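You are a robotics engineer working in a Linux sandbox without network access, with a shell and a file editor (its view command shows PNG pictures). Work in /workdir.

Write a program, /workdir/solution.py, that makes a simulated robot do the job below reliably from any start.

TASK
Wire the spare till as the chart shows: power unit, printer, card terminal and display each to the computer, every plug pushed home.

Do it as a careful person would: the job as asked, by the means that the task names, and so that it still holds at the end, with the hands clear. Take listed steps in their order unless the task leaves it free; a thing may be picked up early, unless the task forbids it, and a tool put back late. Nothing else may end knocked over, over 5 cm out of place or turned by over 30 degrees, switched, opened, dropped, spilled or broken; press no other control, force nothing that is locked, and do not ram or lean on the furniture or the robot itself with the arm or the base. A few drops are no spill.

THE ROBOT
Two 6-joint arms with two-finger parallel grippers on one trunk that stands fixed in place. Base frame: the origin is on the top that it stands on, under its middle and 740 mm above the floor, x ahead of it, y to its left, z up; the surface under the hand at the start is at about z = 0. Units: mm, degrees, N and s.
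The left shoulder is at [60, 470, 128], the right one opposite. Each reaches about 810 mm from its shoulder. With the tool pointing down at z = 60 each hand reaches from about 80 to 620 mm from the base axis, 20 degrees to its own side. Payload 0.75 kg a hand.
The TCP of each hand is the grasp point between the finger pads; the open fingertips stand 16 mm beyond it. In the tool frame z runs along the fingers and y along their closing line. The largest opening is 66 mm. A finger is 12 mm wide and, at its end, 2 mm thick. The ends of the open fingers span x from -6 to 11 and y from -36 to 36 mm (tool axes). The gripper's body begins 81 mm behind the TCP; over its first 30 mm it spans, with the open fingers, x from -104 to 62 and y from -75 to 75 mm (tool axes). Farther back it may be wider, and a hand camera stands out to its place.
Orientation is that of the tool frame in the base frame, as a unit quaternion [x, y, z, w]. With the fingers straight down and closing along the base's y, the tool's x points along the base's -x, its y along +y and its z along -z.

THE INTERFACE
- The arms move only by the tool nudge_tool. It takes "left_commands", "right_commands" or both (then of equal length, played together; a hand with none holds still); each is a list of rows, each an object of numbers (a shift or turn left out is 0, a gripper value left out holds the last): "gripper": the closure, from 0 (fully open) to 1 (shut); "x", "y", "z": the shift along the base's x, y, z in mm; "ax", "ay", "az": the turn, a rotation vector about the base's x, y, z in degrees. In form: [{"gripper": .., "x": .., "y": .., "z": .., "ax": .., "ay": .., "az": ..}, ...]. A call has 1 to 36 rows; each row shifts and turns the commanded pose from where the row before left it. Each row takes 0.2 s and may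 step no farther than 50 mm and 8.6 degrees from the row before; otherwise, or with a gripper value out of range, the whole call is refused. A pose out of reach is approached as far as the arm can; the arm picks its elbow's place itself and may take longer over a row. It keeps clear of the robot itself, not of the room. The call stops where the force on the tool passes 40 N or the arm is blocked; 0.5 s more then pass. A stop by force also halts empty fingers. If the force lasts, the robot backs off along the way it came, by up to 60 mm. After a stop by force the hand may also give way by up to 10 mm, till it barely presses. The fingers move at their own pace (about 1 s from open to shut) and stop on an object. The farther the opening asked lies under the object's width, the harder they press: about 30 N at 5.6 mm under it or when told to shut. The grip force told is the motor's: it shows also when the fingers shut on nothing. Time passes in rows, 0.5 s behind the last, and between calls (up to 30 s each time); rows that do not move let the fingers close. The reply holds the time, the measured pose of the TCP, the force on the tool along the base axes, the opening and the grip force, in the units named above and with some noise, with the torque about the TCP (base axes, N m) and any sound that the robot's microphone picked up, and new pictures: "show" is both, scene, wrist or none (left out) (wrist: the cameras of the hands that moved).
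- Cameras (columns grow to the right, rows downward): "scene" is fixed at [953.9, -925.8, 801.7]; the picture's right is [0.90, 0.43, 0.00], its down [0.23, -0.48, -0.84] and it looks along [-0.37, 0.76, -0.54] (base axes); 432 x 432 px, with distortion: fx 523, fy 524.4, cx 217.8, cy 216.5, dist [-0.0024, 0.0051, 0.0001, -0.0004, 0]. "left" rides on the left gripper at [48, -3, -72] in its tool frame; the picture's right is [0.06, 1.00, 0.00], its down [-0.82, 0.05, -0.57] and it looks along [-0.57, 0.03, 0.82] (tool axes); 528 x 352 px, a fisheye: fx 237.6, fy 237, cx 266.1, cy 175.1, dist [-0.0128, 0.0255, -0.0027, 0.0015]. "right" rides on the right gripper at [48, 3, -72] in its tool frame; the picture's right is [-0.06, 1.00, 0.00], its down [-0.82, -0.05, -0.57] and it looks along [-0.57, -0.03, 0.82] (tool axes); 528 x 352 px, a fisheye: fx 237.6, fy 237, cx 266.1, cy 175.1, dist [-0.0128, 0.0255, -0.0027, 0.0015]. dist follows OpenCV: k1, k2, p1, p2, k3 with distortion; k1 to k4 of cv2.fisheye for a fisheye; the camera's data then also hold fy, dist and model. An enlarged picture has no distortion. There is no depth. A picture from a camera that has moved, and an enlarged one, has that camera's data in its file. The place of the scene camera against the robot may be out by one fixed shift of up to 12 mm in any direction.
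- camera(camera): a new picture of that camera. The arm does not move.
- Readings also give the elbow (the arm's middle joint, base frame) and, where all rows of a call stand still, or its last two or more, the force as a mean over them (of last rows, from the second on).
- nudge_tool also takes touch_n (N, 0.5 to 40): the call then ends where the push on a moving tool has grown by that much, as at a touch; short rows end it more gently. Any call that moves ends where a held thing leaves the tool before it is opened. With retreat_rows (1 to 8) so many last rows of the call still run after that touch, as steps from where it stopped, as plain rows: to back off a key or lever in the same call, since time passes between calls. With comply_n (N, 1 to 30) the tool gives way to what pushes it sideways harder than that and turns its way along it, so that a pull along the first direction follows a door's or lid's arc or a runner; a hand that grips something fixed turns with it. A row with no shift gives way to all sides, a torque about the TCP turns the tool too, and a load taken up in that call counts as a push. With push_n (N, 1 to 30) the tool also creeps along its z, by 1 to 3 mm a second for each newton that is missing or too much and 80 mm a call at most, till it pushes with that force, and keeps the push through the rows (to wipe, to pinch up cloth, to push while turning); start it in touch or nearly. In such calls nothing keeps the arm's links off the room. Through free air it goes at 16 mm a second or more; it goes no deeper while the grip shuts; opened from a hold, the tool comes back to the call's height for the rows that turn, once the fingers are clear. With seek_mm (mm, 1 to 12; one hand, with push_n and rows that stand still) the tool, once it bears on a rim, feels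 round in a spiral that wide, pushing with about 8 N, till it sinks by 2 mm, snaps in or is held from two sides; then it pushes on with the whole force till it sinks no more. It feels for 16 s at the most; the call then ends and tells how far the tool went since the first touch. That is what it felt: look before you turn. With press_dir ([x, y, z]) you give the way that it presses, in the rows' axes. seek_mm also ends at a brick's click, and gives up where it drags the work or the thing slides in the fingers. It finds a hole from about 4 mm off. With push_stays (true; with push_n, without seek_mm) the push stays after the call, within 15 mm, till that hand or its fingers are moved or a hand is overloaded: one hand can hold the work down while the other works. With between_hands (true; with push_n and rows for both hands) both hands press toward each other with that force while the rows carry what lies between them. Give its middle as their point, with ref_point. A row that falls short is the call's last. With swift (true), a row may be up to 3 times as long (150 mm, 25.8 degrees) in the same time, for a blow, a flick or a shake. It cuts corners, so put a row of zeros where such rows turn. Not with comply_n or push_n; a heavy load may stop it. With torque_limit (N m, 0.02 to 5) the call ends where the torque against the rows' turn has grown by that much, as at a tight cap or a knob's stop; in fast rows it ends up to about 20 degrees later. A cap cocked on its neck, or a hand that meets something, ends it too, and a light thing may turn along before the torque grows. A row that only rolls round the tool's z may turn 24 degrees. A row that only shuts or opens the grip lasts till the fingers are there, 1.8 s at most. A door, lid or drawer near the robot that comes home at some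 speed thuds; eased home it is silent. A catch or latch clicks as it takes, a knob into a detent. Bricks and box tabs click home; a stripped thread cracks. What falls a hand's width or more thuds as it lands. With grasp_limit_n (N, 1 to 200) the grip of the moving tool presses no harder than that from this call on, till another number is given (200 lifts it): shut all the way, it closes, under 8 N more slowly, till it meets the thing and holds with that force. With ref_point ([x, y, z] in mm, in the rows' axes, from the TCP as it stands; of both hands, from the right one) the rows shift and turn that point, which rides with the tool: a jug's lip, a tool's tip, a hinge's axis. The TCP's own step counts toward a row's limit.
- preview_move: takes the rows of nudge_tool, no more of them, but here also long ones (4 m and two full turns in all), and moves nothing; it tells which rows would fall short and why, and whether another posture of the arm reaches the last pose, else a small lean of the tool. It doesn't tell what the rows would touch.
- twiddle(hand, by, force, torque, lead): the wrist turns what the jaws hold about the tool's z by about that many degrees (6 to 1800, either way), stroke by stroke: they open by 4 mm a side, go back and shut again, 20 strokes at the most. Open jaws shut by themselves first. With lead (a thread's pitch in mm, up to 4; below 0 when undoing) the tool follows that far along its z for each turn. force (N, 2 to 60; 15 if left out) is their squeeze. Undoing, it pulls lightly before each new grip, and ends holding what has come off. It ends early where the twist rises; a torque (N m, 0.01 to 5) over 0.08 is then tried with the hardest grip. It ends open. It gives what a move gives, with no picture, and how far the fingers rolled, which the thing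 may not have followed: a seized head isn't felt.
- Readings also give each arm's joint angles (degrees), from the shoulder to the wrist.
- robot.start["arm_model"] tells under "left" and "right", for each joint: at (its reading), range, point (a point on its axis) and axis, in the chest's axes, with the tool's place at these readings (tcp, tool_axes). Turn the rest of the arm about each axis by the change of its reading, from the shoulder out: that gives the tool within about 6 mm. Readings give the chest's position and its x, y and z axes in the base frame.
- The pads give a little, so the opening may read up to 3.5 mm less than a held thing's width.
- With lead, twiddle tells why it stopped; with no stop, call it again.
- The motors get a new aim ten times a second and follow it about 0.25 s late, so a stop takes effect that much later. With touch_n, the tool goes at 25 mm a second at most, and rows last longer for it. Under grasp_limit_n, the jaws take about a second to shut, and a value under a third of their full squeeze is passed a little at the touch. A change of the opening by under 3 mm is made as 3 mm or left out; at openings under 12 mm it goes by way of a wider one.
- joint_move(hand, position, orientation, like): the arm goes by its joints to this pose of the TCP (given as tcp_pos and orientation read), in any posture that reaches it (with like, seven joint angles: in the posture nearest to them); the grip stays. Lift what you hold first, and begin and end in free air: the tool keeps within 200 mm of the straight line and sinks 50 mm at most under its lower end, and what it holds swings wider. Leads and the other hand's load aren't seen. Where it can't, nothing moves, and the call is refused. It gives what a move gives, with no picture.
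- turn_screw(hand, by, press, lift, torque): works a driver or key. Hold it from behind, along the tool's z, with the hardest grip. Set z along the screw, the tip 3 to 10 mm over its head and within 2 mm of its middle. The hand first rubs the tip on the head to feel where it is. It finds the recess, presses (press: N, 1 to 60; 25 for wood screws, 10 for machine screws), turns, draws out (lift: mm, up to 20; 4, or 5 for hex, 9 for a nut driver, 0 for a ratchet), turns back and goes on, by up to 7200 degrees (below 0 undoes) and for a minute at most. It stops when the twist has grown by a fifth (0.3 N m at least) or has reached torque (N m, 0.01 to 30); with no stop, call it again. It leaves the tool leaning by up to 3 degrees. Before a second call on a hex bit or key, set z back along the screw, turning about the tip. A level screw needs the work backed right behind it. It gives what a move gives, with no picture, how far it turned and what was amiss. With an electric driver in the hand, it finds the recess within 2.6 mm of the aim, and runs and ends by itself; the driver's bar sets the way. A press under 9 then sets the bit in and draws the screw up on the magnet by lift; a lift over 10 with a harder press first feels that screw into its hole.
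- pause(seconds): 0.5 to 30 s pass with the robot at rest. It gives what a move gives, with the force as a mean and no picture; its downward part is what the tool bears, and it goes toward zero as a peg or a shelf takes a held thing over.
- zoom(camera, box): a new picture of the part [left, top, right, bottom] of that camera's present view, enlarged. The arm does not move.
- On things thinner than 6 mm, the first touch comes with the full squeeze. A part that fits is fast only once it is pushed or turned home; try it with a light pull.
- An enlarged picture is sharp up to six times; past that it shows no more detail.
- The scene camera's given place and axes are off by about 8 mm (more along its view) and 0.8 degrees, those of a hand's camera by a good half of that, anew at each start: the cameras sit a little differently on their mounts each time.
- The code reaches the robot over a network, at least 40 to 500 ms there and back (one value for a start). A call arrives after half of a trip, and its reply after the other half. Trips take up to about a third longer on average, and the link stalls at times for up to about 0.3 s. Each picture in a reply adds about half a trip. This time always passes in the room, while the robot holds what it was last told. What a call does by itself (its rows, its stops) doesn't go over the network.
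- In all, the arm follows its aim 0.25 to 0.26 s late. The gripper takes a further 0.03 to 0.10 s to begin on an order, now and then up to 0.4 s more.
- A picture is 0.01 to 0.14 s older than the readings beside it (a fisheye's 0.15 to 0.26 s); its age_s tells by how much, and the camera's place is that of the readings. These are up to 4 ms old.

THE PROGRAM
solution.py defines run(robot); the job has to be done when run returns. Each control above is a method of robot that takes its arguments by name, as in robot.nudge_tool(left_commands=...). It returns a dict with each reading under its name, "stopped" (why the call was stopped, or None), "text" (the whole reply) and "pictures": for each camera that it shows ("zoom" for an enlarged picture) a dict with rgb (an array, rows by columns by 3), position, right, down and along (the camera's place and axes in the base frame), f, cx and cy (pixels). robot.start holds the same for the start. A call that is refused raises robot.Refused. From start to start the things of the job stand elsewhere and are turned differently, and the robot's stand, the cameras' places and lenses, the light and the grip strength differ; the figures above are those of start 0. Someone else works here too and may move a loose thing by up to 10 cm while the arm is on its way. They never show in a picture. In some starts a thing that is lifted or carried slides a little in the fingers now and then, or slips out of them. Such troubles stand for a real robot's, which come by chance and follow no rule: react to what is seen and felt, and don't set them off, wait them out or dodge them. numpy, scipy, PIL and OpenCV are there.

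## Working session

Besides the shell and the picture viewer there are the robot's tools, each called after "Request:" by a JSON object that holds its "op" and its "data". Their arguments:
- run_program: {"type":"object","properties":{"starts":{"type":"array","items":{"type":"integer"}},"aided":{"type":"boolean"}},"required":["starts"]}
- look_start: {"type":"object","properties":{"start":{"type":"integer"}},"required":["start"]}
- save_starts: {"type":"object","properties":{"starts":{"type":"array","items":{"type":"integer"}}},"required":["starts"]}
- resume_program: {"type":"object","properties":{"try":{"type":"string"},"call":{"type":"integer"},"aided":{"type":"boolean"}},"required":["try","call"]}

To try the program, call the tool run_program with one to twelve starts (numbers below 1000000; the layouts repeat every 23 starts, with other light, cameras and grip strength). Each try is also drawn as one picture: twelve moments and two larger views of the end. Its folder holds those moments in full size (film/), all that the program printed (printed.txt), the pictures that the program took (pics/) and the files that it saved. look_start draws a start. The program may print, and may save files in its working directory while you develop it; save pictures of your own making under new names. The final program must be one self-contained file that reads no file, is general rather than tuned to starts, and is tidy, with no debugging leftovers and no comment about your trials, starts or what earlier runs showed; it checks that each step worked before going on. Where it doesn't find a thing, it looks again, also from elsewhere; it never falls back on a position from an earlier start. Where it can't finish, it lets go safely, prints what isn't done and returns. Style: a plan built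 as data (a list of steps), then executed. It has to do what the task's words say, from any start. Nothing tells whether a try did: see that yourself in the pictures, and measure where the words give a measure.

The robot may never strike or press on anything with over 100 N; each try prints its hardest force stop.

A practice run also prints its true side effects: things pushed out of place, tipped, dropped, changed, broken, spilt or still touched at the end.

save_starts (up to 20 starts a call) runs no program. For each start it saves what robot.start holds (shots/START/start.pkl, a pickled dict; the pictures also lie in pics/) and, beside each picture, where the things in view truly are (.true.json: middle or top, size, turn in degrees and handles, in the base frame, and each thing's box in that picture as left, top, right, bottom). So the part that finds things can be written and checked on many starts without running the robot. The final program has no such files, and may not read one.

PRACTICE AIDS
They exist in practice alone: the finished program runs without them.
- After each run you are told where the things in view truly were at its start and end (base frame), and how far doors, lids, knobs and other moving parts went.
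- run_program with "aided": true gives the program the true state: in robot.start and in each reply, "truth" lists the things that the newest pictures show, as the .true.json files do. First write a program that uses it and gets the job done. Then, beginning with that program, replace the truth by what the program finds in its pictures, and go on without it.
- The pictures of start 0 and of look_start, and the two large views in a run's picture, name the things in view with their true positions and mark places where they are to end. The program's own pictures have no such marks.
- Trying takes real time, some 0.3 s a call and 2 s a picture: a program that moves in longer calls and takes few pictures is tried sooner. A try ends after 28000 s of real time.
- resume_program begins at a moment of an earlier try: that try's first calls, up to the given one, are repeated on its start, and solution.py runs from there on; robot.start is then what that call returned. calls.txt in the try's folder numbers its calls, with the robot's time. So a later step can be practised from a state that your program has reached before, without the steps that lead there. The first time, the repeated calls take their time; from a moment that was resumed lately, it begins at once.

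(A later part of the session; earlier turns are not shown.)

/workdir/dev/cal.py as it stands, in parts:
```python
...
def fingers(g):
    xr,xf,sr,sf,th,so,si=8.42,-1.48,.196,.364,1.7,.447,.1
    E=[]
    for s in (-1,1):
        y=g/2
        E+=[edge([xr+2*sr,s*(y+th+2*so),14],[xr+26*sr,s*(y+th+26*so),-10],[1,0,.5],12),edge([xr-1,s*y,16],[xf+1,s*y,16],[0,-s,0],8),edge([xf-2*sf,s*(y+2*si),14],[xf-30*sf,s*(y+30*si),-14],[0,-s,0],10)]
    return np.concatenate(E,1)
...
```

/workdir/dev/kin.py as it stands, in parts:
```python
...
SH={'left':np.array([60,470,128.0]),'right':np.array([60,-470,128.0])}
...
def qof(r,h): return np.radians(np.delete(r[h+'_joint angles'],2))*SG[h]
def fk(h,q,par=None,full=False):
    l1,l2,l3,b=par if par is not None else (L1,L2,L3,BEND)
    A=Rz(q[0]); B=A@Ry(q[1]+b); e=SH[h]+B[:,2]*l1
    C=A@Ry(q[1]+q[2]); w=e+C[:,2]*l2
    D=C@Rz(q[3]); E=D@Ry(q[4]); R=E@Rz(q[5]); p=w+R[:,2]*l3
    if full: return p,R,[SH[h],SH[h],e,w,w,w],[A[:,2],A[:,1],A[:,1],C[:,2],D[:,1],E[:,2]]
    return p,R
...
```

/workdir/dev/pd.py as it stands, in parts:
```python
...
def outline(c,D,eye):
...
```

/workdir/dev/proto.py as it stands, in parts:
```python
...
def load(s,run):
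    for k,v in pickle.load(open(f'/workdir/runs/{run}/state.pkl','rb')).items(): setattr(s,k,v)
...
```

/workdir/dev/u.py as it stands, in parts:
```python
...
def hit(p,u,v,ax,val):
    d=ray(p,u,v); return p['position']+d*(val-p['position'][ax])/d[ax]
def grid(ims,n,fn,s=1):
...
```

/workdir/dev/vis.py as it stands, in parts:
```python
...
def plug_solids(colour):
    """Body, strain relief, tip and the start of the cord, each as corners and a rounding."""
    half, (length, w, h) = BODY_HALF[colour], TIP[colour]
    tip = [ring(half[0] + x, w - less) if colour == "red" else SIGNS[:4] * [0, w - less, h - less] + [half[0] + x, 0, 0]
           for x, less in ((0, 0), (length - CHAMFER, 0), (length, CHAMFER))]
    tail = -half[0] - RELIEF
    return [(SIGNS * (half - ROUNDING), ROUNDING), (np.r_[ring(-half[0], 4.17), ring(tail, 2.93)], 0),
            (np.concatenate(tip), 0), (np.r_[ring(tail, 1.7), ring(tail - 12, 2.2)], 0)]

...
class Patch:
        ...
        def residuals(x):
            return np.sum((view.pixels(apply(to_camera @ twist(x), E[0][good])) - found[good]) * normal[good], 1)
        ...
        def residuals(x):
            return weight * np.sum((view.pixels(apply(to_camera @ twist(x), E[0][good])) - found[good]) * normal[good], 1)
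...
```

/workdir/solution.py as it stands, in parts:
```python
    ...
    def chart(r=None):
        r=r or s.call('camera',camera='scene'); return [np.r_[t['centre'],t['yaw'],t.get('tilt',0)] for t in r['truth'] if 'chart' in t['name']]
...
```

View /workdir/v/a.png

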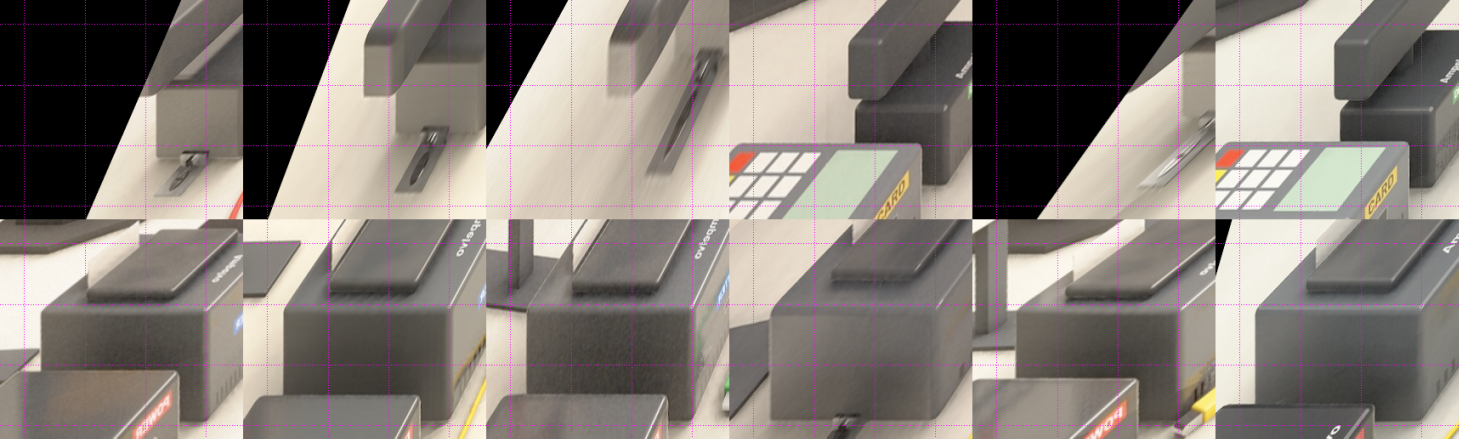

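```bash
mkdir -p /workdir/dev/src; cd /workdir/dev/src
cat > a_base.py <<'E'
"""Wires the spare till: each coloured lead joins the computer to the device labelled in its colour.

Lengths are in mm and angles in degrees. Poses are 4 x 4 frames. A plug's x points to its tip, a
socket's x into its device, and the z of both is up.
"""
from collections import namedtuple
from itertools import combinations, product

import cv2
import numpy as np
from scipy.spatial import cKDTree
from scipy.spatial.transform import Rotation

# ------------------------------------------------------------------------------ the things of the job

DEVICES = {"red": "power unit", "blue": "printer", "yellow": "card terminal", "green": "display"}
COLOURS = tuple(DEVICES)
HUES = {"red": (0, 27), "blue": (222, 36), "yellow": (52, 24), "green": (125, 44)}

BODY = {colour: np.array([15, 10.5 if colour == "green" else 8, 6.0]) for colour in COLOURS}
TIP = {"red": (9.6, 2.72, 2.72), "blue": (9, 6, 2.25), "yellow": (13, 5.87, 4), "green": (9, 7, 2.25)}
ROUNDING, RELIEF, CHAMFER = 1.85, 10.0, 1.65
RIM = {"red": (3.7, 3.7), "blue": (7.1, 3.15), "yellow": (6.95, 4.95), "green": (8.1, 3.15)}
LABEL, LABEL_UP, SOCKET_Z, SOCKET_PITCH = (20.1, 6.3), 19.7, 36.0, 52.0
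TAG_Z, TAG_PITCH, CHART_HALF, CHART_TOP = 309.0, 94.0, 215.0, 420.0

# Boxes of a housing: from and to behind its face, half width, height.
HOUSINGS = {
    "computer": [(0, 140, 110, 72)],
    "power unit": [(0, 110, 30, 70)],
    "printer": [(0, 140, 55, 96), (33, 108, 48, 108), (98, 112, 40, 135)],
    "card terminal": [(0, 150, 40, 72)],
    "display": [(0, 75, 50, 70), (46, 74, 67, 138)],
}


class Trouble(Exception):
    """A step did not work."""


# ------------------------------------------------------------------------------------------ geometry

X, Y, Z = range(3)
CORNERS = np.array(list(product((-1.0, 1.0), repeat=3)))


def shift(x=0.0, y=0.0, z=0.0):
    place = np.stack(np.broadcast_arrays(x, y, z), -1)
    T = np.tile(np.eye(4), place.shape[:-1] + (1, 1))
    T[..., :3, 3] = place
    return T


def turn(axis, angle):
    T = np.tile(np.eye(4), np.shape(angle) + (1, 1))
    i, j = (axis + 1) % 3, (axis + 2) % 3
    T[..., i, i] = T[..., j, j] = np.cos(np.radians(angle))
    T[..., j, i] = np.sin(np.radians(angle))
    T[..., i, j] = -T[..., j, i]
    return T


def flat(x, y, z, yaw):
    return shift(x, y, z) @ turn(Z, yaw)


def frame(rotation, place):
    T = shift(*place)
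    T[:3, :3] = rotation.as_matrix()
    return T


def twist(x):
    return frame(Rotation.from_rotvec(np.radians(x[3:6])), x[:3])


def untwist(T):
    return np.r_[T[:3, 3], Rotation.from_matrix(T[:3, :3]).as_rotvec(degrees=True)]


def apply(T, points):
    points = np.asarray(points, float)
    if T.ndim == 2:
        return points @ T[:3, :3].T + T[:3, 3]
    return points @ np.swapaxes(T[..., :3, :3], -1, -2) + T[..., None, :3, 3]


def step_between(A, B):
    """Shift and rotation vector, in the base's axes, that lead from pose A to pose B."""
    return np.r_[B[:3, 3] - A[:3, 3], untwist(B @ inverse(A))[3:]]


def yaw_of(T):
    return np.degrees(np.arctan2(T[..., 1, 0], T[..., 0, 0]))


def wrap(angle):
    return (angle + 180) % 360 - 180


def length(v):
    return np.linalg.norm(v, axis=-1)


def unit(v):
    return np.asarray(v, float) / np.maximum(length(v), 1e-12)[..., None]


inverse = np.linalg.inv


def solve(residuals, x, spread, scale=1.0, rounds=2):
    """Robust Gauss-Newton fit of values that are expected within their spread of zero."""
    x, spread = np.array(x, float), np.asarray(spread, float)
    for _ in range(rounds):
        r = residuals(x) / scale
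        J = np.stack([(residuals(x + d) / scale - r) * 1e3 for d in np.eye(len(x)) * 1e-3], 1)
        step = np.zeros(len(x))
        for _ in range(4):
            w = 1 / (1 + ((r + J @ step) / 2) ** 2)
            step = -np.linalg.solve(J.T @ (J * w[:, None]) + np.diag(spread ** -2), J.T @ (w * r) + x / spread ** 2)
        x += step
    return x


# ---------------------------------------------------------------------------------------- kinematics

SIDES = {"left": 1, "right": -1}
UPPER_ARM, FOREARM, HAND, KINK = 305.9, 300.0, 199.7, 11.24
JOINT_LOW, JOINT_HIGH = np.array([-175, -104, 2, -175, -105, -175]), np.array([175, 70, 178, 175, 126, 175])
JOINT_SIGNS = {"left": np.array([-1, 1, 1, -1, 1, -1]), "right": np.ones(6)}
FULL_REACH = 602.5


def shoulder(side):
    return np.array([60.0, 470.0 * SIDES[side], 128.0])


def links(side, joints):
    """Frames of the upper arm, the forearm and the tool."""
    q = np.moveaxis(np.asarray(joints, float), -1, 0)
    upper = shift(*shoulder(side)) @ turn(Z, q[0]) @ turn(Y, q[1] + KINK)
    fore = upper @ shift(z=UPPER_ARM) @ turn(Y, q[2] - KINK)
    return upper, fore, fore @ shift(z=FOREARM) @ turn(Z, q[3]) @ turn(Y, q[4]) @ turn(Z, q[5]) @ shift(z=HAND)


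def tool_at(side, joints):
    return links(side, joints)[2]


def wrist_of(side, tool):
    return tool[..., :3, 3] - HAND * tool[..., :3, 2] - shoulder(side)


def joints_for(side, tool):
    """Joint angles for a pose of the tool. Out of reach, the arm stretches towards it."""
    wrist = wrist_of(side, tool)
    span = np.clip(length(wrist), 50, FULL_REACH)
    bend = np.arccos((span ** 2 - UPPER_ARM ** 2 - FOREARM ** 2) / (2 * UPPER_ARM * FOREARM))
    pitch = np.arctan2(length(wrist[..., :2]), wrist[..., 2]) - np.arctan2(
        FOREARM * np.sin(bend), UPPER_ARM + FOREARM * np.cos(bend))
    waist, pitch, bend = np.degrees([np.arctan2(wrist[..., 1], wrist[..., 0]), pitch, bend])
    M = turn(Y, -pitch - bend) @ turn(Z, -waist) @ tool
    hand = np.degrees([np.arctan2(M[..., 1, 2], M[..., 0, 2]), np.arccos(np.clip(M[..., 2, 2], -1, 1)),
                       np.arctan2(M[..., 2, 1], -M[..., 2, 0])])
    return np.stack([waist, pitch - KINK, bend + KINK, *hand], -1)


def jacobian(side, joints, carried=np.eye(4)):
    """Step of a frame that rides on the tool, for one degree of each joint."""
    here = tool_at(side, joints) @ carried
    return np.stack([100 * step_between(here, T) for T in tool_at(side, joints + np.eye(6) / 100) @ carried], 1)


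def pointing_down(heading, lean=0.0):
    """The tool with its camera behind the heading; with a lean, the wrist is ahead of the fingers."""
    return turn(Z, heading) @ turn(Y, 180 + np.asarray(lean))


def lattice(xs, ys, zs):
    return np.array(list(product(xs, ys, zs)), float)


def finger_rings(gap):
    """Corners of cross-sections of both fingers, from the tips up."""
    return np.array([[lattice((-1.5 - 0.364 * up, 8.4 + 0.196 * up + 0.2 * max(up - 35, 0)),
                              (s * (gap / 2 + 0.075 * up), s * (gap / 2 + min(1.7 + 0.447 * up, 26))), [16 - up])
                      for up in (0, 8, 16, 26, 36, 46, 56, 66, 73)] for s in (-1, 1)])


GRIPPER_HULL = np.concatenate([
    lattice((-19, 19), np.linspace(-76, 76, 7), [-72]), lattice((-35, 35), (-25, 0, 25), (-72, -97)),
    lattice((46, 68), (-13, 13), (-71, -93)), lattice((-60, -79, -98), (-23, 0, 23), [-96]),
    lattice([-109], (-23, 23), [-117]), lattice((-35, 35), (-35, 35), (-150, -200))])
LINK_HULL = lattice((-30, 30), (-68, -23, 23, 68), np.linspace(30, 330, 11))


def clearance(boxes, points):
    """Least distance of the points from upright boxes, each a frame and its half sizes."""
    least = np.full(points.shape[:-2], np.inf)
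    for T, half in boxes:
        beyond = np.abs((points - T[:3, 3]) @ T[:3, :3]) - half
        distance = length(np.maximum(beyond, 0)) + np.minimum(beyond.max(-1), 0)
        least = np.minimum(least, distance.min(-1))
    return least


def arm_clearance(boxes, side, joints, gap):
    """Room between an arm and the boxes. The links and the table get some more than the gripper."""
    upper, fore, tool = links(side, joints)
    body = apply(tool, GRIPPER_HULL)
    hand = np.concatenate([body, apply(tool, finger_rings(gap).reshape(-1, 3))], -2)
    arm = np.concatenate([apply(upper, LINK_HULL), apply(fore, LINK_HULL)], -2)
    return np.min([clearance(boxes, hand), clearance(boxes, arm) - 4, body[..., 2].min(-1) - 15], 0)


E
cat > b_vision.py <<'E'
# -------------------------------------------------------------------------------------------- vision

def white_gains(rgb):
    pixels = np.asarray(rgb)[::3, ::3].reshape(-1, 3).astype(float)
    top = pixels.max(1)
    pixels = pixels[(top < 252) & (top > 60) & (pixels.min(1) > 0.6 * top)]
    pixels = pixels[pixels.sum(1) >= np.percentile(pixels.sum(1), 60)]
    return (1 / np.median(pixels / pixels.mean(1, keepdims=True), axis=0)).astype(np.float32)


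def colourness(img, colour, relative=True):
    hue, saturation, top = cv2.split(cv2.cvtColor(img, cv2.COLOR_RGB2HSV))
    middle, width = HUES[colour]
    return np.clip((width - np.abs(wrap(hue - middle))) / 8, 0, 1) * saturation * top / (top + 30 if relative else 255)


def closing(img, size):
    return cv2.morphologyEx(img, cv2.MORPH_CLOSE, np.ones((size, size)))


def sample(img, uv, outside=np.nan):
    uv = np.asarray(uv, np.float32)
    count = uv.size // 2
    values = cv2.remap(img, np.resize(uv, (count // 1024 + 1, 1024, 2)), None, cv2.INTER_LINEAR,
                       borderValue=(outside,) * 4)
    return values.reshape(-1, *img.shape[2:])[:count].reshape(uv.shape[:-1] + img.shape[2:])


def camera_pose(picture):
    axes = np.array([picture["right"], picture["down"], picture["along"]], float).T
    return frame(Rotation.from_matrix(axes), picture["position"])


class View:
    """An undistorted picture, its camera's pose, and the pixels that are known to show nothing of use."""

    def __init__(self, picture, gains, pose):
        self.img = np.asarray(picture["rgb"], np.float32) * gains
        self.focal, self.centre = picture["f"], np.array([picture["cx"], picture["cy"]]) - 0.5
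        self.pose = pose
        self.hidden = np.zeros(self.img.shape[:2], np.uint8)

    def pixels(self, local):
        return local[..., :2] / np.maximum(local[..., 2:], 1e-3) * self.focal + self.centre

    def project(self, points):
        return self.pixels(apply(inverse(self.pose), points))

    def rays(self, uv):
        xy = (np.asarray(uv, float) - self.centre) / self.focal
        return unit(np.concatenate([xy, np.ones_like(xy[..., :1])], -1)) @ self.pose[:3, :3].T

    def at_height(self, uv, z):
        rays = self.rays(uv)
        return self.pose[:3, 3] + rays * (z - self.pose[2, 3]) / np.minimum(rays[..., 2:], -1e-3)

    def scale_at(self, points):
        return self.focal / np.maximum(apply(inverse(self.pose), points)[..., 2], 1)

    def cover(self, solids, grow=0):
        """The pixels that convex solids, each given by its corners, cover."""
        mask = np.zeros_like(self.hidden)
        for corners in solids:
            hull = cv2.convexHull(np.clip(self.project(corners), -1e4, 1e4).round().astype(np.int32))
            cv2.fillConvexPoly(mask, hull, 1)
            cv2.polylines(mask, [hull], True, 1, 2 * grow + 1)
        return mask

    def coloured(self, colour):
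        return ((colourness(self.img, colour) > 0.24) & (self.hidden == 0)).astype(np.uint8)

    def around(self, point, radius):
        """The part of this view about a point."""
        uv = self.project(point + CORNERS * radius)
        size = np.array(self.img.shape[1::-1])
        u, v = low = np.clip(uv.min(0) - 12, 0, size - 2).astype(int)
        right, bottom = np.clip(uv.max(0) + 12, low + 2, size).astype(int)
        cx, cy = self.centre - low + 0.5
        part = View({"rgb": self.img[v:bottom, u:right], "f": self.focal, "cx": cx, "cy": cy}, 1, self.pose)
        part.hidden = np.ascontiguousarray(self.hidden[v:bottom, u:right])
        return part


def snap(signal, uv, normal, reach, blur, ridge=False):
    """Moves outline points along their normals to the signal's steepest fall, or to its ridge."""
    step, half = (blur / 4, 12) if ridge else (max(0.5, blur / 2), 4)
    lag = np.arange(-half, half + 1) * step / blur
    kernel = (1 - lag ** 2 if ridge else -lag) * np.exp(-0.5 * lag ** 2)
    kernel = (kernel - kernel.mean()) / kernel.clip(0).sum()
    count = int(np.ceil(reach / step)) + 1 + half
    t = np.arange(-count, count + 1) * step
    profile = sample(signal, uv[:, None] + t[:, None] * normal[:, None])
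    response = np.nan_to_num(np.lib.stride_tricks.sliding_window_view(profile, len(kernel), axis=1) @ kernel)
    response = length(response) if response.ndim == 3 else response
    t = t[half:-half]
    k = 1 + np.argmax((response * (1 - 0.4 * (t / t[-1]) ** 2))[:, 1:-1], axis=1)
    a, b, c = (response[np.arange(len(uv)), k + d] for d in (-1, 0, 1))
    offset = t[k] + step * np.clip(0.5 * (c - a) / np.maximum(2 * b - a - c, 1e-9), -1, 1)
    return uv + offset[:, None] * normal, np.where((b >= a) & (b >= c), b, 0)


def fit_outline(view, pose, outline, find, reaches, spread, start=None):
    """Fits a thing's pose to the edges that are found about its outline.

    Gives the pose and the shares of the visible and of the whole outline that lie on edges.
    """
    x = np.zeros(6) if start is None else untwist(inverse(pose) @ start)
    to_camera = inverse(view.pose) @ pose
    for reach in reaches:
        T = to_camera @ twist(x)
        points, along, outward = outline(inverse(T)[:3, 3])
        uv, ahead, outside = (view.pixels(apply(T, points + d)) for d in (0, 0.1 * along, 0.1 * outward))
        normal = unit(ahead - uv)[:, ::-1] * [1, -1]
        normal *= np.where(np.sum(normal * (outside - uv), 1) < 0, -1, 1)[:, None]
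        found, good = find(uv, normal, reach)
        shown = sample(view.hidden, found, 1) == 0
        good &= shown
        if good.sum() < 8:
            return pose, 0.0, 0.0

        def misses(x):
            return np.sum((view.pixels(apply(to_camera @ twist(x), points[good])) - found[good]) * normal[good], 1)

        x = solve(misses, x, spread, max(0.3, reach / 6))
    matched = np.sum(np.abs(misses(x)) < max(0.9, 0.45 * reach))
    return pose @ twist(x), matched / shown.sum(), matched / len(uv)


def edges_of(signal):
    def find(uv, normal, reach):
        found, strength = snap(signal, uv, normal, reach, max(0.8, reach / 8))
        return found, strength > max(0.04, 0.35 * np.percentile(strength, 75))
    return find


def edge(a, b, outward, count):
    """Points of a straight piece of outline, with its direction and the way out at each."""
    a, b = np.asarray(a, float), np.asarray(b, float)
    t = (np.arange(count)[:, None] + 0.5) / count
    return np.stack([a + t * (b - a), np.tile(unit(b - a), (count, 1)), np.tile(outward, (count, 1))])


def rectangle(half, up, counts):
    w, h = half
    return np.concatenate([piece for s in (-1, 1) for piece in (
        edge([0, 1 - w, up + s * h], [0, w - 1, up + s * h], [0, 0, s], counts[0]),
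        edge([0, s * w, up + 0.9 - h], [0, s * w, up + h - 0.9], [0, s, 0], counts[1]))], 1)


def ring(x, radius, count=16):
    a = np.arange(count) * 2 * np.pi / count
    return np.stack([np.full(count, x), radius * np.cos(a), radius * np.sin(a)], 1)


LABEL_OUTLINE = rectangle(LABEL, LABEL_UP, (14, 6))


def rim_outline(colour):
    if colour != "red":
        return rectangle(RIM[colour], 0, (16, 12))
    out = ring(0, 1, 56)
    return np.stack([RIM[colour][0] * out, np.cross([1, 0, 0], out), out])


def plug_solids(colour):
    """Body, strain relief, tip and the start of the cord, each as corners and a rounding."""
    half, (reach, w, h) = BODY[colour], TIP[colour]
    tip = [ring(half[0] + x, w - less) if colour == "red" else
           lattice([half[0] + x], (less - w, w - less), (less - h, h - less))
           for x, less in ((0, 0), (reach - CHAMFER, 0), (reach, CHAMFER))]
    tail = -half[0] - RELIEF
    return [(CORNERS * (half - ROUNDING), ROUNDING), (np.r_[ring(-half[0], 4.17), ring(tail, 2.93)], 0),
            (np.concatenate(tip), 0), (np.r_[ring(tail, 1.7), ring(tail - 12, 2.2)], 0)]


def plug_outline(colour, eye, parts):
    """The silhouette of a plug's first parts, as seen from the eye."""
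    axis = unit(-eye)
    side = unit(np.cross(axis, [0.9, 0.4, 0.01]))

    def seen(points):
        local = (points - eye) @ np.array([side, np.cross(axis, side), axis]).T
        return (length(eye) * local[:, :2] / local[:, 2:]).astype(np.float32)

    hulls = [(corners[cv2.convexHull(seen(corners), returnPoints=False)[:, 0]], rounding)
             for corners, rounding in plug_solids(colour)]
    pieces = []
    for k, (hull, rounding) in enumerate(hulls[:parts]):
        loop = np.r_[hull, hull[:1]]
        run = np.r_[0, np.cumsum(length(np.diff(seen(loop), axis=0)))]
        share, i = np.modf(np.interp(np.arange(0.4, run[-1] - 0.01, 0.8), run, np.arange(len(run))))
        a, b = loop[i.astype(int)], loop[i.astype(int) + 1]
        outward = unit(np.cross(a - eye, b - eye))
        outward *= np.sign(np.sum(outward * (a - hull.mean(0)), 1, keepdims=True))
        points = a + share[:, None] * (b - a) + rounding * outward
        free = np.ones(len(points), bool)
        for m, (other, grown) in enumerate(hulls):
            tip_behind_body = (k, m) == (0, 2) and eye[0] < BODY[colour][0]
            if m != k and not tip_behind_body:
                polygon = seen(other)
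                free &= [cv2.pointPolygonTest(polygon, p, True) < -0.7 - grown for p in seen(points).tolist()]
        pieces.append(np.stack([points, unit(b - a), outward])[:, free])
    return np.concatenate(pieces, 1)


def fit_label(view, colour, pose, spread):
    part = view.around(apply(pose, [0, 0, LABEL_UP]), 26)
    scale = view.scale_at(pose[:3, 3])
    signal = closing(colourness(part.img, colour, False), int(np.clip(2.5 * scale, 2, 15)) | 1)
    reaches = np.maximum(1.5, scale * np.array([4, 2, 1]))
    return fit_outline(part, pose, lambda eye: LABEL_OUTLINE, edges_of(signal), reaches, spread)


def fit_plug(view, colour, pose, spread):
    """Fits a plug's coloured parts, from some millimetres off."""
    part = view.around(pose[:3, 3], 24)
    reaches = np.maximum(1.5, view.scale_at(pose[:3, 3]) * np.array([5, 3, 1.5, 0.8]))
    return fit_outline(part, pose, lambda eye: plug_outline(colour, eye, 2),
                       edges_of(colourness(part.img, colour, False)), reaches, spread)


def refine_plug(view, colour, pose, spread):
    """Fits a plug with its metal tip, in a picture from close by."""
    scale = max(3.0, view.scale_at(pose[:3, 3]))

    def find(uv, normal, reach):
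        found, strength = snap(view.img, uv, normal, reach, 0.2 * scale)
        return found, strength > 18

    return fit_outline(view, pose, lambda eye: plug_outline(colour, eye, 3), find, scale * np.array([1, 0.6, 0.5]),
                       spread, fit_plug(view, colour, pose, spread)[0])


def blobs(view, colour):
    """Middle, area and direction of each patch of a colour."""
    for contour in cv2.findContours(closing(view.coloured(colour), 5), cv2.RETR_LIST, cv2.CHAIN_APPROX_SIMPLE)[0]:
        m = cv2.moments(cv2.convexHull(contour))
        if m["m00"] >= 40:
            a = 0.5 * np.arctan2(2 * m["mu11"], m["mu20"] - m["mu02"])
            yield np.array([m["m10"], m["m01"]]) / m["m00"], m["m00"], np.array([np.cos(a), np.sin(a)])


def find_labels(view, colour, yaw=None):
    """Middles of the labels of a colour on dark, upright faces."""
    labels = []
    for uv, area, direction in blobs(view, colour):
        p, q = view.at_height([uv, uv + direction], SOCKET_Z + LABEL_UP)
        if not on_bench(p):
            continue
        inward = np.cross(q - p, [0, 0, 1])
        inward *= np.sign(inward @ (p - view.pose[:3, 3]))
        pose = flat(p[0], p[1], SOCKET_Z, np.degrees(np.arctan2(inward[1], inward[0])) if yaw is None else yaw)
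        expected = cv2.contourArea(cv2.convexHull(view.project(apply(pose, LABEL_OUTLINE[0])).astype(np.float32)))
        if not 0.4 * expected < area < 2 * expected:
            continue
        pose, _, share = fit_label(view, colour, pose, (8, 8, 1, .3, .3, 8) if yaw is None else (8, 8, 8, 3, 3, 3))
        surround = sample(view.img, view.project(apply(pose, LABEL_OUTLINE[0] + 3.5 * LABEL_OUTLINE[2])), 0)
        if share > 0.5 and np.median(surround.max(1)) < 150:
            labels.append(apply(pose, [0, 0, LABEL_UP]))
    return labels


def find_tags(view, colour):
    """Middles of the patches of a colour that are as large as the tags on the chart."""
    spots = [(view.at_height(uv, TAG_Z), area) for uv, area, _ in blobs(view, colour)]
    return [p for p, area in spots if on_bench(p) and 300 < area / view.scale_at(p) ** 2 < 2600]


def on_bench(points):
    return (np.abs(points[..., 0] - 320) < 450) & (np.abs(points[..., 1]) < 700)


def find_series(marks, pitch, slack):
    """The frame in which the most marks stand along y at this pitch, in the order of the colours."""
    places = {colour: (i - 1.5) * pitch for i, colour in enumerate(COLOURS)}
    best, best_score = (None, {}), 0
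    for first, last in combinations(COLOURS, 2):
        for p, q in product(marks[first], marks[last]):
            along = unit(q - p)
            middle = (p + q - along * (places[first] + places[last])) / 2
            members, score = {}, 0
            for colour in COLOURS:
                misses = [length((m - middle - along * places[colour])[:2]) / slack for m in marks[colour]]
                if misses and min(misses) < 1:
                    members[colour] = marks[colour][np.argmin(misses)]
                    score += 1 - 0.3 * min(misses)
            if len(members) > 1 and score > best_score:
                best, best_score = (flat(*middle[:2], 0, np.degrees(np.arctan2(-along[0], along[1]))), members), score
    return best


def find_plugs(view, colour, within):
    """Poses of the plugs of a colour that lie on the table, the clearest first."""
    half = BODY[colour]
    probes = np.array([(x, y, 0, 1.0) for x in (-11, -5.5, 0, 5.5, 10) for y in (2 - half[1], 0, half[1] - 2)]
                      + [(-x, 0, 0, 1.5) for x in (17, 21, 25, 29)] + [(20, 0, 0, -2), (25, 0, 0, -1)]
                      + [(x, s * y, 0, -0.6) for s in (-1, 1)
                         for x, y in ((-24, 8), (-30, 8), (-7, half[1] + 7), (7, half[1] + 7), (22, 6))])
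    probes, weights = probes[:, :3], probes[:, 3] / probes[:, 3].clip(0).sum()
    offsets, yaws = lattice(range(-12, 13, 2), range(-12, 13, 2), [0]), np.arange(0, 360, 10)
    mask = closing(view.coloured(colour), 3)
    soft = cv2.GaussianBlur(np.where(view.hidden, np.float32(0.4), mask), (0, 0), 1.2)
    plugs = []
    for _ in range(5):
        v, u = np.nonzero(mask)
        places = view.at_height(np.stack([u, v], 1), half[2])
        thickness = cv2.distanceTransform(mask, cv2.DIST_L2, 5)[v, u] / view.scale_at(places) * within(places)
        if thickness.max(initial=0) < 4.4:
            break
        middle = places[thickness.argmax()]
        scores = sample(soft, view.project(middle + offsets[:, None, None] + apply(turn(Z, yaws), probes)), 0.4) @ weights
        i, j = np.unravel_index(scores.argmax(), scores.shape)
        pose, _, share = fit_plug(view, colour, flat(*(middle + offsets[i]), yaws[j]), (8, 8, .5, .5, .5, 15))
        score = sample(soft, view.project(apply(pose, probes)), 0.4) @ weights
        if share > 0.3 and score > 0.5:
            plugs.append((share + score, pose))
        mask &= 1 - view.cover([apply(pose, CORNERS * half), middle + 4 * CORNERS])
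    return [pose for _, pose in sorted(plugs, key=lambda plug: -plug[0])]


def fit_socket(view, colour, pose, search, spread):
    """Fits a socket's bright rim and its label. Gives the pose and the share of them that was found."""
    scale = view.scale_at(pose[:3, 3])
    light = np.log(view.img.min(2) + 25)
    tint = closing(colourness(view.img, colour), int(3.4 * scale) | 1)
    ground = cv2.morphologyEx(cv2.blur(light, (3, 3)), cv2.MORPH_OPEN, np.ones((int(2.2 * scale) | 1,) * 2))
    ridges = np.clip(cv2.GaussianBlur(light - ground, (0, 0), 0.45 * scale) / 0.3, 0, 1) * (tint < 0.2)
    ridges = np.where(view.hidden, 0.3, ridges).astype(np.float32)
    marked = np.where(view.hidden, 0.5, tint > 0.2).astype(np.float32)
    rim, (label, _, outward) = rim_outline(colour), LABEL_OUTLINE
    steps = np.arange(-search, search + 0.1, 0.6) * scale
    moves = np.stack(np.meshgrid(steps, steps), -1).reshape(-1, 1, 2)
    eye, guesses = view.pose[:3, 3], []
    for nearer in (-search / 2, 0, search / 2):
        T = shift(*nearer * unit(eye - pose[:3, 3])) @ pose
        score = sum(weight * sample(image, view.project(apply(T, points)) + moves, 0.3).mean(1)
                    for weight, image, points in ((1, ridges, rim[0]), (1, marked, label - 1.5 * outward),
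                                                  (-1, marked, label + 1.5 * outward)))
        place = eye + view.rays(view.project(T[:3, 3]) + moves[score.argmax(), 0]) * length(T[:3, 3] - eye)
        guesses.append((score.max(), shift(*place - pose[:3, 3]) @ pose))
    count = rim.shape[1]

    def find(uv, normal, reach):
        found, strength = map(np.concatenate, zip(snap(light, uv[:count], normal[:count], reach, 0.45 * scale, True),
                                                  snap(tint, uv[count:], normal[count:], 1.5 * reach, 0.3 * scale)))
        return found, strength > 0.08

    return fit_outline(view, pose, lambda eye: np.concatenate([rim, LABEL_OUTLINE], 1), find,
                       scale * np.array([1.6, 1, 0.5]), spread, max(guesses, key=lambda guess: guess[0])[1])[:2]


def finger_outline(gap):
    y = gap / 2
    return np.concatenate([piece for s in (-1, 1) for piece in (
        edge([8.81, s * (y + 2.59), 14], [13.52, s * (y + 13.32), -10], [1, 0, 0.5], 12),
        edge([7.42, s * y, 16], [-0.48, s * y, 16], [0, -s, 0], 8),
        edge([-2.21, s * (y + 0.2), 14], [-12.4, s * (y + 3), -14], [0, -s, 0], 10))], 1)


def fit_mount(mount, shots):
    """Where a hand's camera sits, from the fingers' edges in views at several openings."""
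    x = np.zeros(6)
    for reach in (40, 25, 12, 6, 3):
        edges = []
        for view, gap in shots:
            points, along, outward = finger_outline(gap)
            uv, ahead, outside = (view.pixels(apply(inverse(mount @ twist(x)), points + d))
                                  for d in (0, 0.1 * along, 0.1 * outward))
            normal = unit(ahead - uv)[:, ::-1] * [1, -1]
            normal *= np.sign(np.sum(normal * (outside - uv), 1))[:, None]
            found, strength = snap(-np.log(view.img.max(2) + 25), uv, normal, reach, max(1, reach / 10))
            edges.append((view, points, found, normal * (strength > 0.3)[:, None]))

        def misses(x):
            T = inverse(mount @ twist(x))
            return np.concatenate([np.sum((v.pixels(apply(T, p)) - f) * n, 1) for v, p, f, n in edges])

        x = solve(misses, x, (2.2, 2.2, 5.5, .35, .35, .35), max(0.5, reach / 8))
    return mount @ twist(x)


E
cd ..; python - <<'E'
from u import *
import glob
from kin import *
# lag data
D=[]
for f in sorted(glob.glob('../runs/009*/log.pkl')):
    L=pickle.load(open(f,'rb')); prev={h:qof(L[0][2],h) for h in SH}
    for n,k,r in L[1:]:
        for h,q in k.get('q',{}).items():
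            qr=qof(r,h); d=qr-prev[h]; prev[h]=qr
            p,R,P,A=fk(h,qr,full=True); D.append(np.r_[np.degrees(d),np.degrees(qr-q),np.hypot(*(P[3]-P[0])[:2]),int(f.split('start')[1][:2])])
D=np.array(D)
for j in range(6):
    for sg in (1,-1):
        m=D[:,j]*sg>3; A=np.c_[np.ones(m.sum()),D[m,12]/100-5]; c=np.linalg.lstsq(A,D[m,6+j],rcond=None)[0]; print(j,sg,m.sum(),c,np.std(D[m,6+j]-A@c).round(2))
E
```

```text
0 1 78 [-0.02 -0.11] 0.41
0 -1 64 [ 0.01 -0.19] 1.56
1 1 138 [1.31 0.55] 0.88
1 -1 156 [2.52 0.83] 0.94
2 1 168 [-2.34 -0.65] 1.15
2 -1 158 [-2.27 -1.09] 1.69
3 1 122 [-0.18  0.06] 0.59
3 -1 111 [ 0.2  -0.01] 0.64
4 1 117 [2.54 0.94] 1.36
4 -1 124 [2.81 0.81] 0.84
5 1 143 [-0.26 -0.09] 0.57
5 -1 152 [ 1.08 -3.26] 12.16
```

```bash
cd /workdir/dev/src
cat > c_rig.py <<'E'
# --------------------------------------------------------------------------------------------- arms

FULL_GAP = 66.0
STIFFNESS = np.array([72, 400, 300, 50, 130, 12])  # of the joints, in N m a radian
FINGER_BOX, WIDE_BOX = [146, 20, 386, 260], [106, 20, 426, 260]


class Arm:
    """An arm's readings, its aim, and what has been learnt of its errors."""

    def __init__(self, side, start):
        self.side = side
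        self.offsets = np.zeros(6)  # true less read joint angles
        self.lag = {1: np.array([-.2, .2, -.3, -.4, -.3, -.4]),  # read less aimed, by the way a joint came
                    -1: np.array([.2, 1.8, .6, .4, .3, .4])}
        self.read(start)
        self.aim, self.aim_known = self.reading, False
        self.lens = start["pictures"][side]
        self.gains = white_gains(self.lens["rgb"])
        self.mount = inverse(self.pose) @ camera_pose(self.lens)
        self.rest = np.array([45 * SIDES[side], -12, 95, 0, 95, 0.0])

    def read(self, reply):
        told = frame(Rotation.from_quat(reply[self.side + "_orientation"]), reply[self.side + "_tcp_pos"])
        joints = np.delete(reply[self.side + "_joint angles"], 2) * JOINT_SIGNS[self.side]
        J = jacobian(self.side, joints)
        self.reading = joints + np.linalg.solve(J.T @ J + 2 * np.eye(6), J.T @ step_between(tool_at(self.side, joints), told))
        self.gap, self.squeeze = reply[self.side + "_grip_width"], reply[self.side + "_finger_force"]

    @property
    def joints(self):
        return self.reading + self.offsets

    @property
    def pose(self):
        return tool_at(self.side, self.joints)

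    def joint_room(self, joints):
        """Degrees left to the nearest joint limit, or to a wrist that is too straight."""
        read = joints - self.offsets
        return np.minimum(np.minimum(read - JOINT_LOW, JOINT_HIGH - read).min(-1), joints[..., 4] - 15)

    def reach_room(self, tool):
        return FULL_REACH - length(wrist_of(self.side, tool))

    def course(self, start, end, pace):
        """Joint angles, row by row, that swing the fingers round the shoulder from one posture to another."""
        a, b = tool_at(self.side, [start, end])[:, :3, 3] - shoulder(self.side)
        rows = int(np.ceil(max(length(b - a) / pace, np.abs(end - start).max() / min(7.5, pace), 1)))
        t = np.linspace(0, 1, rows + 1)[1:, None]
        joints = start + t * (end - start)
        a, b = (np.array([length(p[:2]), np.arctan2(p[1], p[0]), p[2]]) for p in (a, b))
        radius, angle, z = (a + t * (b - a)).T
        tools = tool_at(self.side, joints)
        tools[:, :3, 3] = shoulder(self.side) + np.stack([radius * np.cos(angle), radius * np.sin(angle), z], 1)
        return joints + wrap(joints_for(self.side, tools) - joints)

    def aims_for(self, course):
        """Aims that make up for each joint's lag, and the way each joint moves last."""
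        here, lag, way, aims = self.reading, self.reading - self.aim, np.zeros(6), []
        lag = np.clip(lag, self.lag[1] - 0.3, self.lag[-1] + 0.3)
        for goal in course - self.offsets:
            moving = np.abs(goal - here) > 0.04
            way = np.where(moving, np.sign(goal - here), way)
            lag = np.where(moving, np.where(way > 0, self.lag[1], self.lag[-1]), lag)
            here = np.where(moving, goal, here)
            aims.append(goal - lag)
        return np.array(aims), way

    def box_round(self, point, radius):
        """The part of the hand camera's fisheye picture that shows a ball."""
        local = apply(inverse(self.pose @ self.mount), point)
        off_axis = np.arctan2(length(local[:2]), local[2])
        middle = unit(local[:2]) * off_axis * self.lens["f"] + [self.lens["cx"], self.lens["cy"]]
        half = int(np.clip(self.lens["f"] * np.arctan2(radius, length(local)), 45, 140))
        u, v = np.clip(middle, half, np.array(np.shape(self.lens["rgb"])[1::-1]) - half).astype(int).tolist()
        return [u - half, v - half, u + half, v + half]


class Rig:
    """Moves the arms and takes the pictures."""

    def __init__(self, robot):
        self.robot = robot
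        self.arms = [Arm(side, robot.start) for side in SIDES]
        self.scene = robot.start["pictures"]["scene"]
        self.scene_pose, self.scene_gains = camera_pose(self.scene), white_gains(self.scene["rgb"])
        self.sounds = ""

    def call(self, control, **arguments):
        reply = getattr(self.robot, control)(**arguments)
        for arm in self.arms:
            arm.read(reply)
        self.sounds += str(reply.get("heard", ""))
        return reply

    def fix_aim(self, arm):
        """Rows only shift the aim, so it is set outright where it is not known. Needs free air."""
        if arm.aim_known:
            return
        aim = arm.reading - (arm.lag[1] + arm.lag[-1]) / 2
        tool = tool_at(arm.side, aim)
        try:
            reply = self.call("joint_move", hand=arm.side, position=tool[:3, 3].tolist(),
                              orientation=Rotation.from_matrix(tool[:3, :3]).as_quat().tolist(),
                              like=np.insert(aim * JOINT_SIGNS[arm.side], 2, 0).tolist())
        except self.robot.Refused:
            return
        arm.aim, arm.aim_known = (arm.reading, False) if reply["stopped"] else (aim, True)

    def play(self, aims, still=1):
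        """Plays equally many joint aims for each arm as rows. Tells why it stopped, if it did."""
        rows = {arm: [] for arm in aims}
        for goals in zip(*aims.values()):
            goals = np.clip(goals, JOINT_LOW + 0.3, JOINT_HIGH - 0.3)
            steps = np.array([step_between(*tool_at(arm.side, [arm.aim, goal])) for arm, goal in zip(aims, goals)])
            parts = int(max(length(steps[:, :3]).max() / 45, length(steps[:, 3:]).max() / 8.2)) + 1
            for arm, goal in zip(aims, goals):
                tools = tool_at(arm.side, np.linspace(arm.aim, goal, parts + 1))
                rows[arm] += [dict(zip(("x", "y", "z", "ax", "ay", "az"), step_between(A, B).tolist()))
                              for A, B in zip(tools, tools[1:])]
                arm.aim = goal
        rows = {arm.side + "_commands": its + [{"x": 0}] * still for arm, its in rows.items()}
        for first in range(0, max(map(len, rows.values())), 36):
            stopped = self.call("nudge_tool", **{name: its[first:first + 36] for name, its in rows.items()})["stopped"]
            if stopped:
                for arm in aims:
                    arm.aim, arm.aim_known = arm.reading, False
                return stopped
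        return None

    def follow(self, courses, still=1):
        """Moves arms along courses of true joint angles through free air, and learns their lag."""
        before = {arm: arm.reading for arm in courses}
        planned = {arm: arm.aims_for(np.asarray(course)) for arm, course in courses.items()}
        stopped = self.play({arm: aims for arm, (aims, _) in planned.items()}, still)
        if stopped:
            raise Trouble(stopped)
        for arm, (_, way) in planned.items():
            for sign, lag in arm.lag.items():
                moved = (way == sign) & ((arm.reading - before[arm]) * sign > 0.15)
                lag += 0.7 * moved * np.clip(arm.reading - arm.aim - lag, -1, 1)

    def glide(self, arm, tool, pace=10, still=1):
        self.follow({arm: arm.course(arm.joints, joints_for(arm.side, tool), pace)}, still)

    def settle(self, arm, tool, point, tolerance):
        """Brings a frame on the tool within a tolerance along and about its axes, sparing the sticky shoulder."""
        self.glide(arm, tool, 5)
        goal = tool @ point
        weigh = np.kron(np.eye(2), goal[:3, :3].T) / np.array(tolerance)[:, None]
        for _ in range(4):
            miss = weigh @ step_between(arm.pose @ point, goal)
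            if np.abs(miss).max() < 1:
                return
            J = weigh @ jacobian(arm.side, arm.joints, point)
            for reluctance in (1e6, 1.0):
                step = np.linalg.solve(J.T @ J + np.diag([0.1, reluctance, 0.1, 0.1, 0.1, 0.1]), J.T @ miss)
                if np.abs(miss - J @ step).max() < 0.8:
                    break
            self.follow({arm: [arm.joints + step]})

    def press(self, arm, tool, point, force):
        """Aims at a pose, and so far beyond that the soft joints exert a force at a frame on the tool."""
        joints = joints_for(arm.side, tool)
        torque = np.degrees(jacobian(arm.side, joints, point)[:3].T @ force) / 1000
        aim = arm.aims_for(joints[None])[0][0] + np.degrees(torque / STIFFNESS)
        return self.play({arm: np.linspace(arm.aim, aim, 3)[1:]}, 0)

    def open(self, arms, gap):
        closure = float(np.clip(1 - gap / FULL_GAP, 0, 1))
        self.call("nudge_tool", **{arm.side + "_commands": [{"gripper": closure}] for arm in arms})

    def hand_view(self, arm, box):
        view = View(self.robot.zoom(camera=arm.side, box=box)["pictures"]["zoom"], arm.gains, arm.pose @ arm.mount)
        rings = apply(arm.pose, finger_rings(arm.gap))
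        view.hidden = view.cover([np.r_[a, b] for finger in rings for a, b in zip(finger, finger[1:])], 2)
        return view

    def scene_view(self, zone):
        """The scene camera's view of a convex zone, put together from enlarged pictures."""
        rows, columns = np.shape(self.scene["rgb"])[:2]
        whole = View({"rgb": np.zeros((4 * rows, 4 * columns, 3)), **{k: 4 * self.scene[k] for k in ("f", "cx", "cy")}},
                     1, self.scene_pose)
        wanted = whole.cover([zone])[::4, ::4]
        whole.hidden[:] = 1
        for i, j in product(range(4), repeat=2):
            box = [j * columns // 4, i * rows // 4, (j + 1) * columns // 4, (i + 1) * rows // 4]
            if wanted[box[1]:box[3], box[0]:box[2]].mean() < 0.01:
                continue
            tile = View(self.robot.zoom(camera="scene", box=box)["pictures"]["zoom"], self.scene_gains, whole.pose)
            ratio = tile.focal / whole.focal
            corners = (np.array([[0, 0], tile.img.shape[1::-1]]) - tile.centre) / ratio + whole.centre
            (left, top), (right, bottom) = np.clip(corners + [[0], [1.5]], 0, [4 * columns, 4 * rows]).astype(int)
            uv = np.stack(np.meshgrid(range(left, right), range(top, bottom)), -1)
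            whole.img[top:bottom, left:right] = cv2.remap(
                tile.img, ((uv - whole.centre) * ratio + tile.centre).astype(np.float32), None, cv2.INTER_LINEAR,
                borderMode=cv2.BORDER_REPLICATE)
            whole.hidden[top:bottom, left:right] = 0
        return whole


E
cat > d_bench.py <<'E'
# -------------------------------------------------------------------------------------------- bench

Socket = namedtuple("Socket", "colour device")
Sighting = namedtuple("Sighting", "arm reading local mark")  # a mark is a socket, or a ray of the scene camera


class Bench:
    """Where things are. The row's x points out of the devices' faces and its y runs along them."""

    def __init__(self, rig):
        self.rig = rig
        self.row = self.first_row = self.chart = None
        self.along = {Socket(colour, "computer"): (i - 1.5) * SOCKET_PITCH for i, colour in enumerate(COLOURS)}
        self.sightings, self.errors = [], np.zeros(21)
        self.filled = set()
        self.plugs, self.cords = {}, {}

    def socket_pose(self, socket):
        return self.row @ flat(0, self.along[socket], SOCKET_Z, 180)

    def seated_pose(self, socket):
        return self.socket_pose(socket) @ shift(-BODY[socket.colour][0])

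    def in_front(self, points):
        local = apply(inverse(self.row), points)
        return (np.abs(local[..., 0] - 150) < 165) & (np.abs(local[..., 1]) < 650)

    def housings(self):
        places = {"computer": 0.0, **{s.device: y for s, y in self.along.items() if s.device != "computer"}}
        boxes = [(y, box) for device, y in places.items() for box in HOUSINGS[device]]
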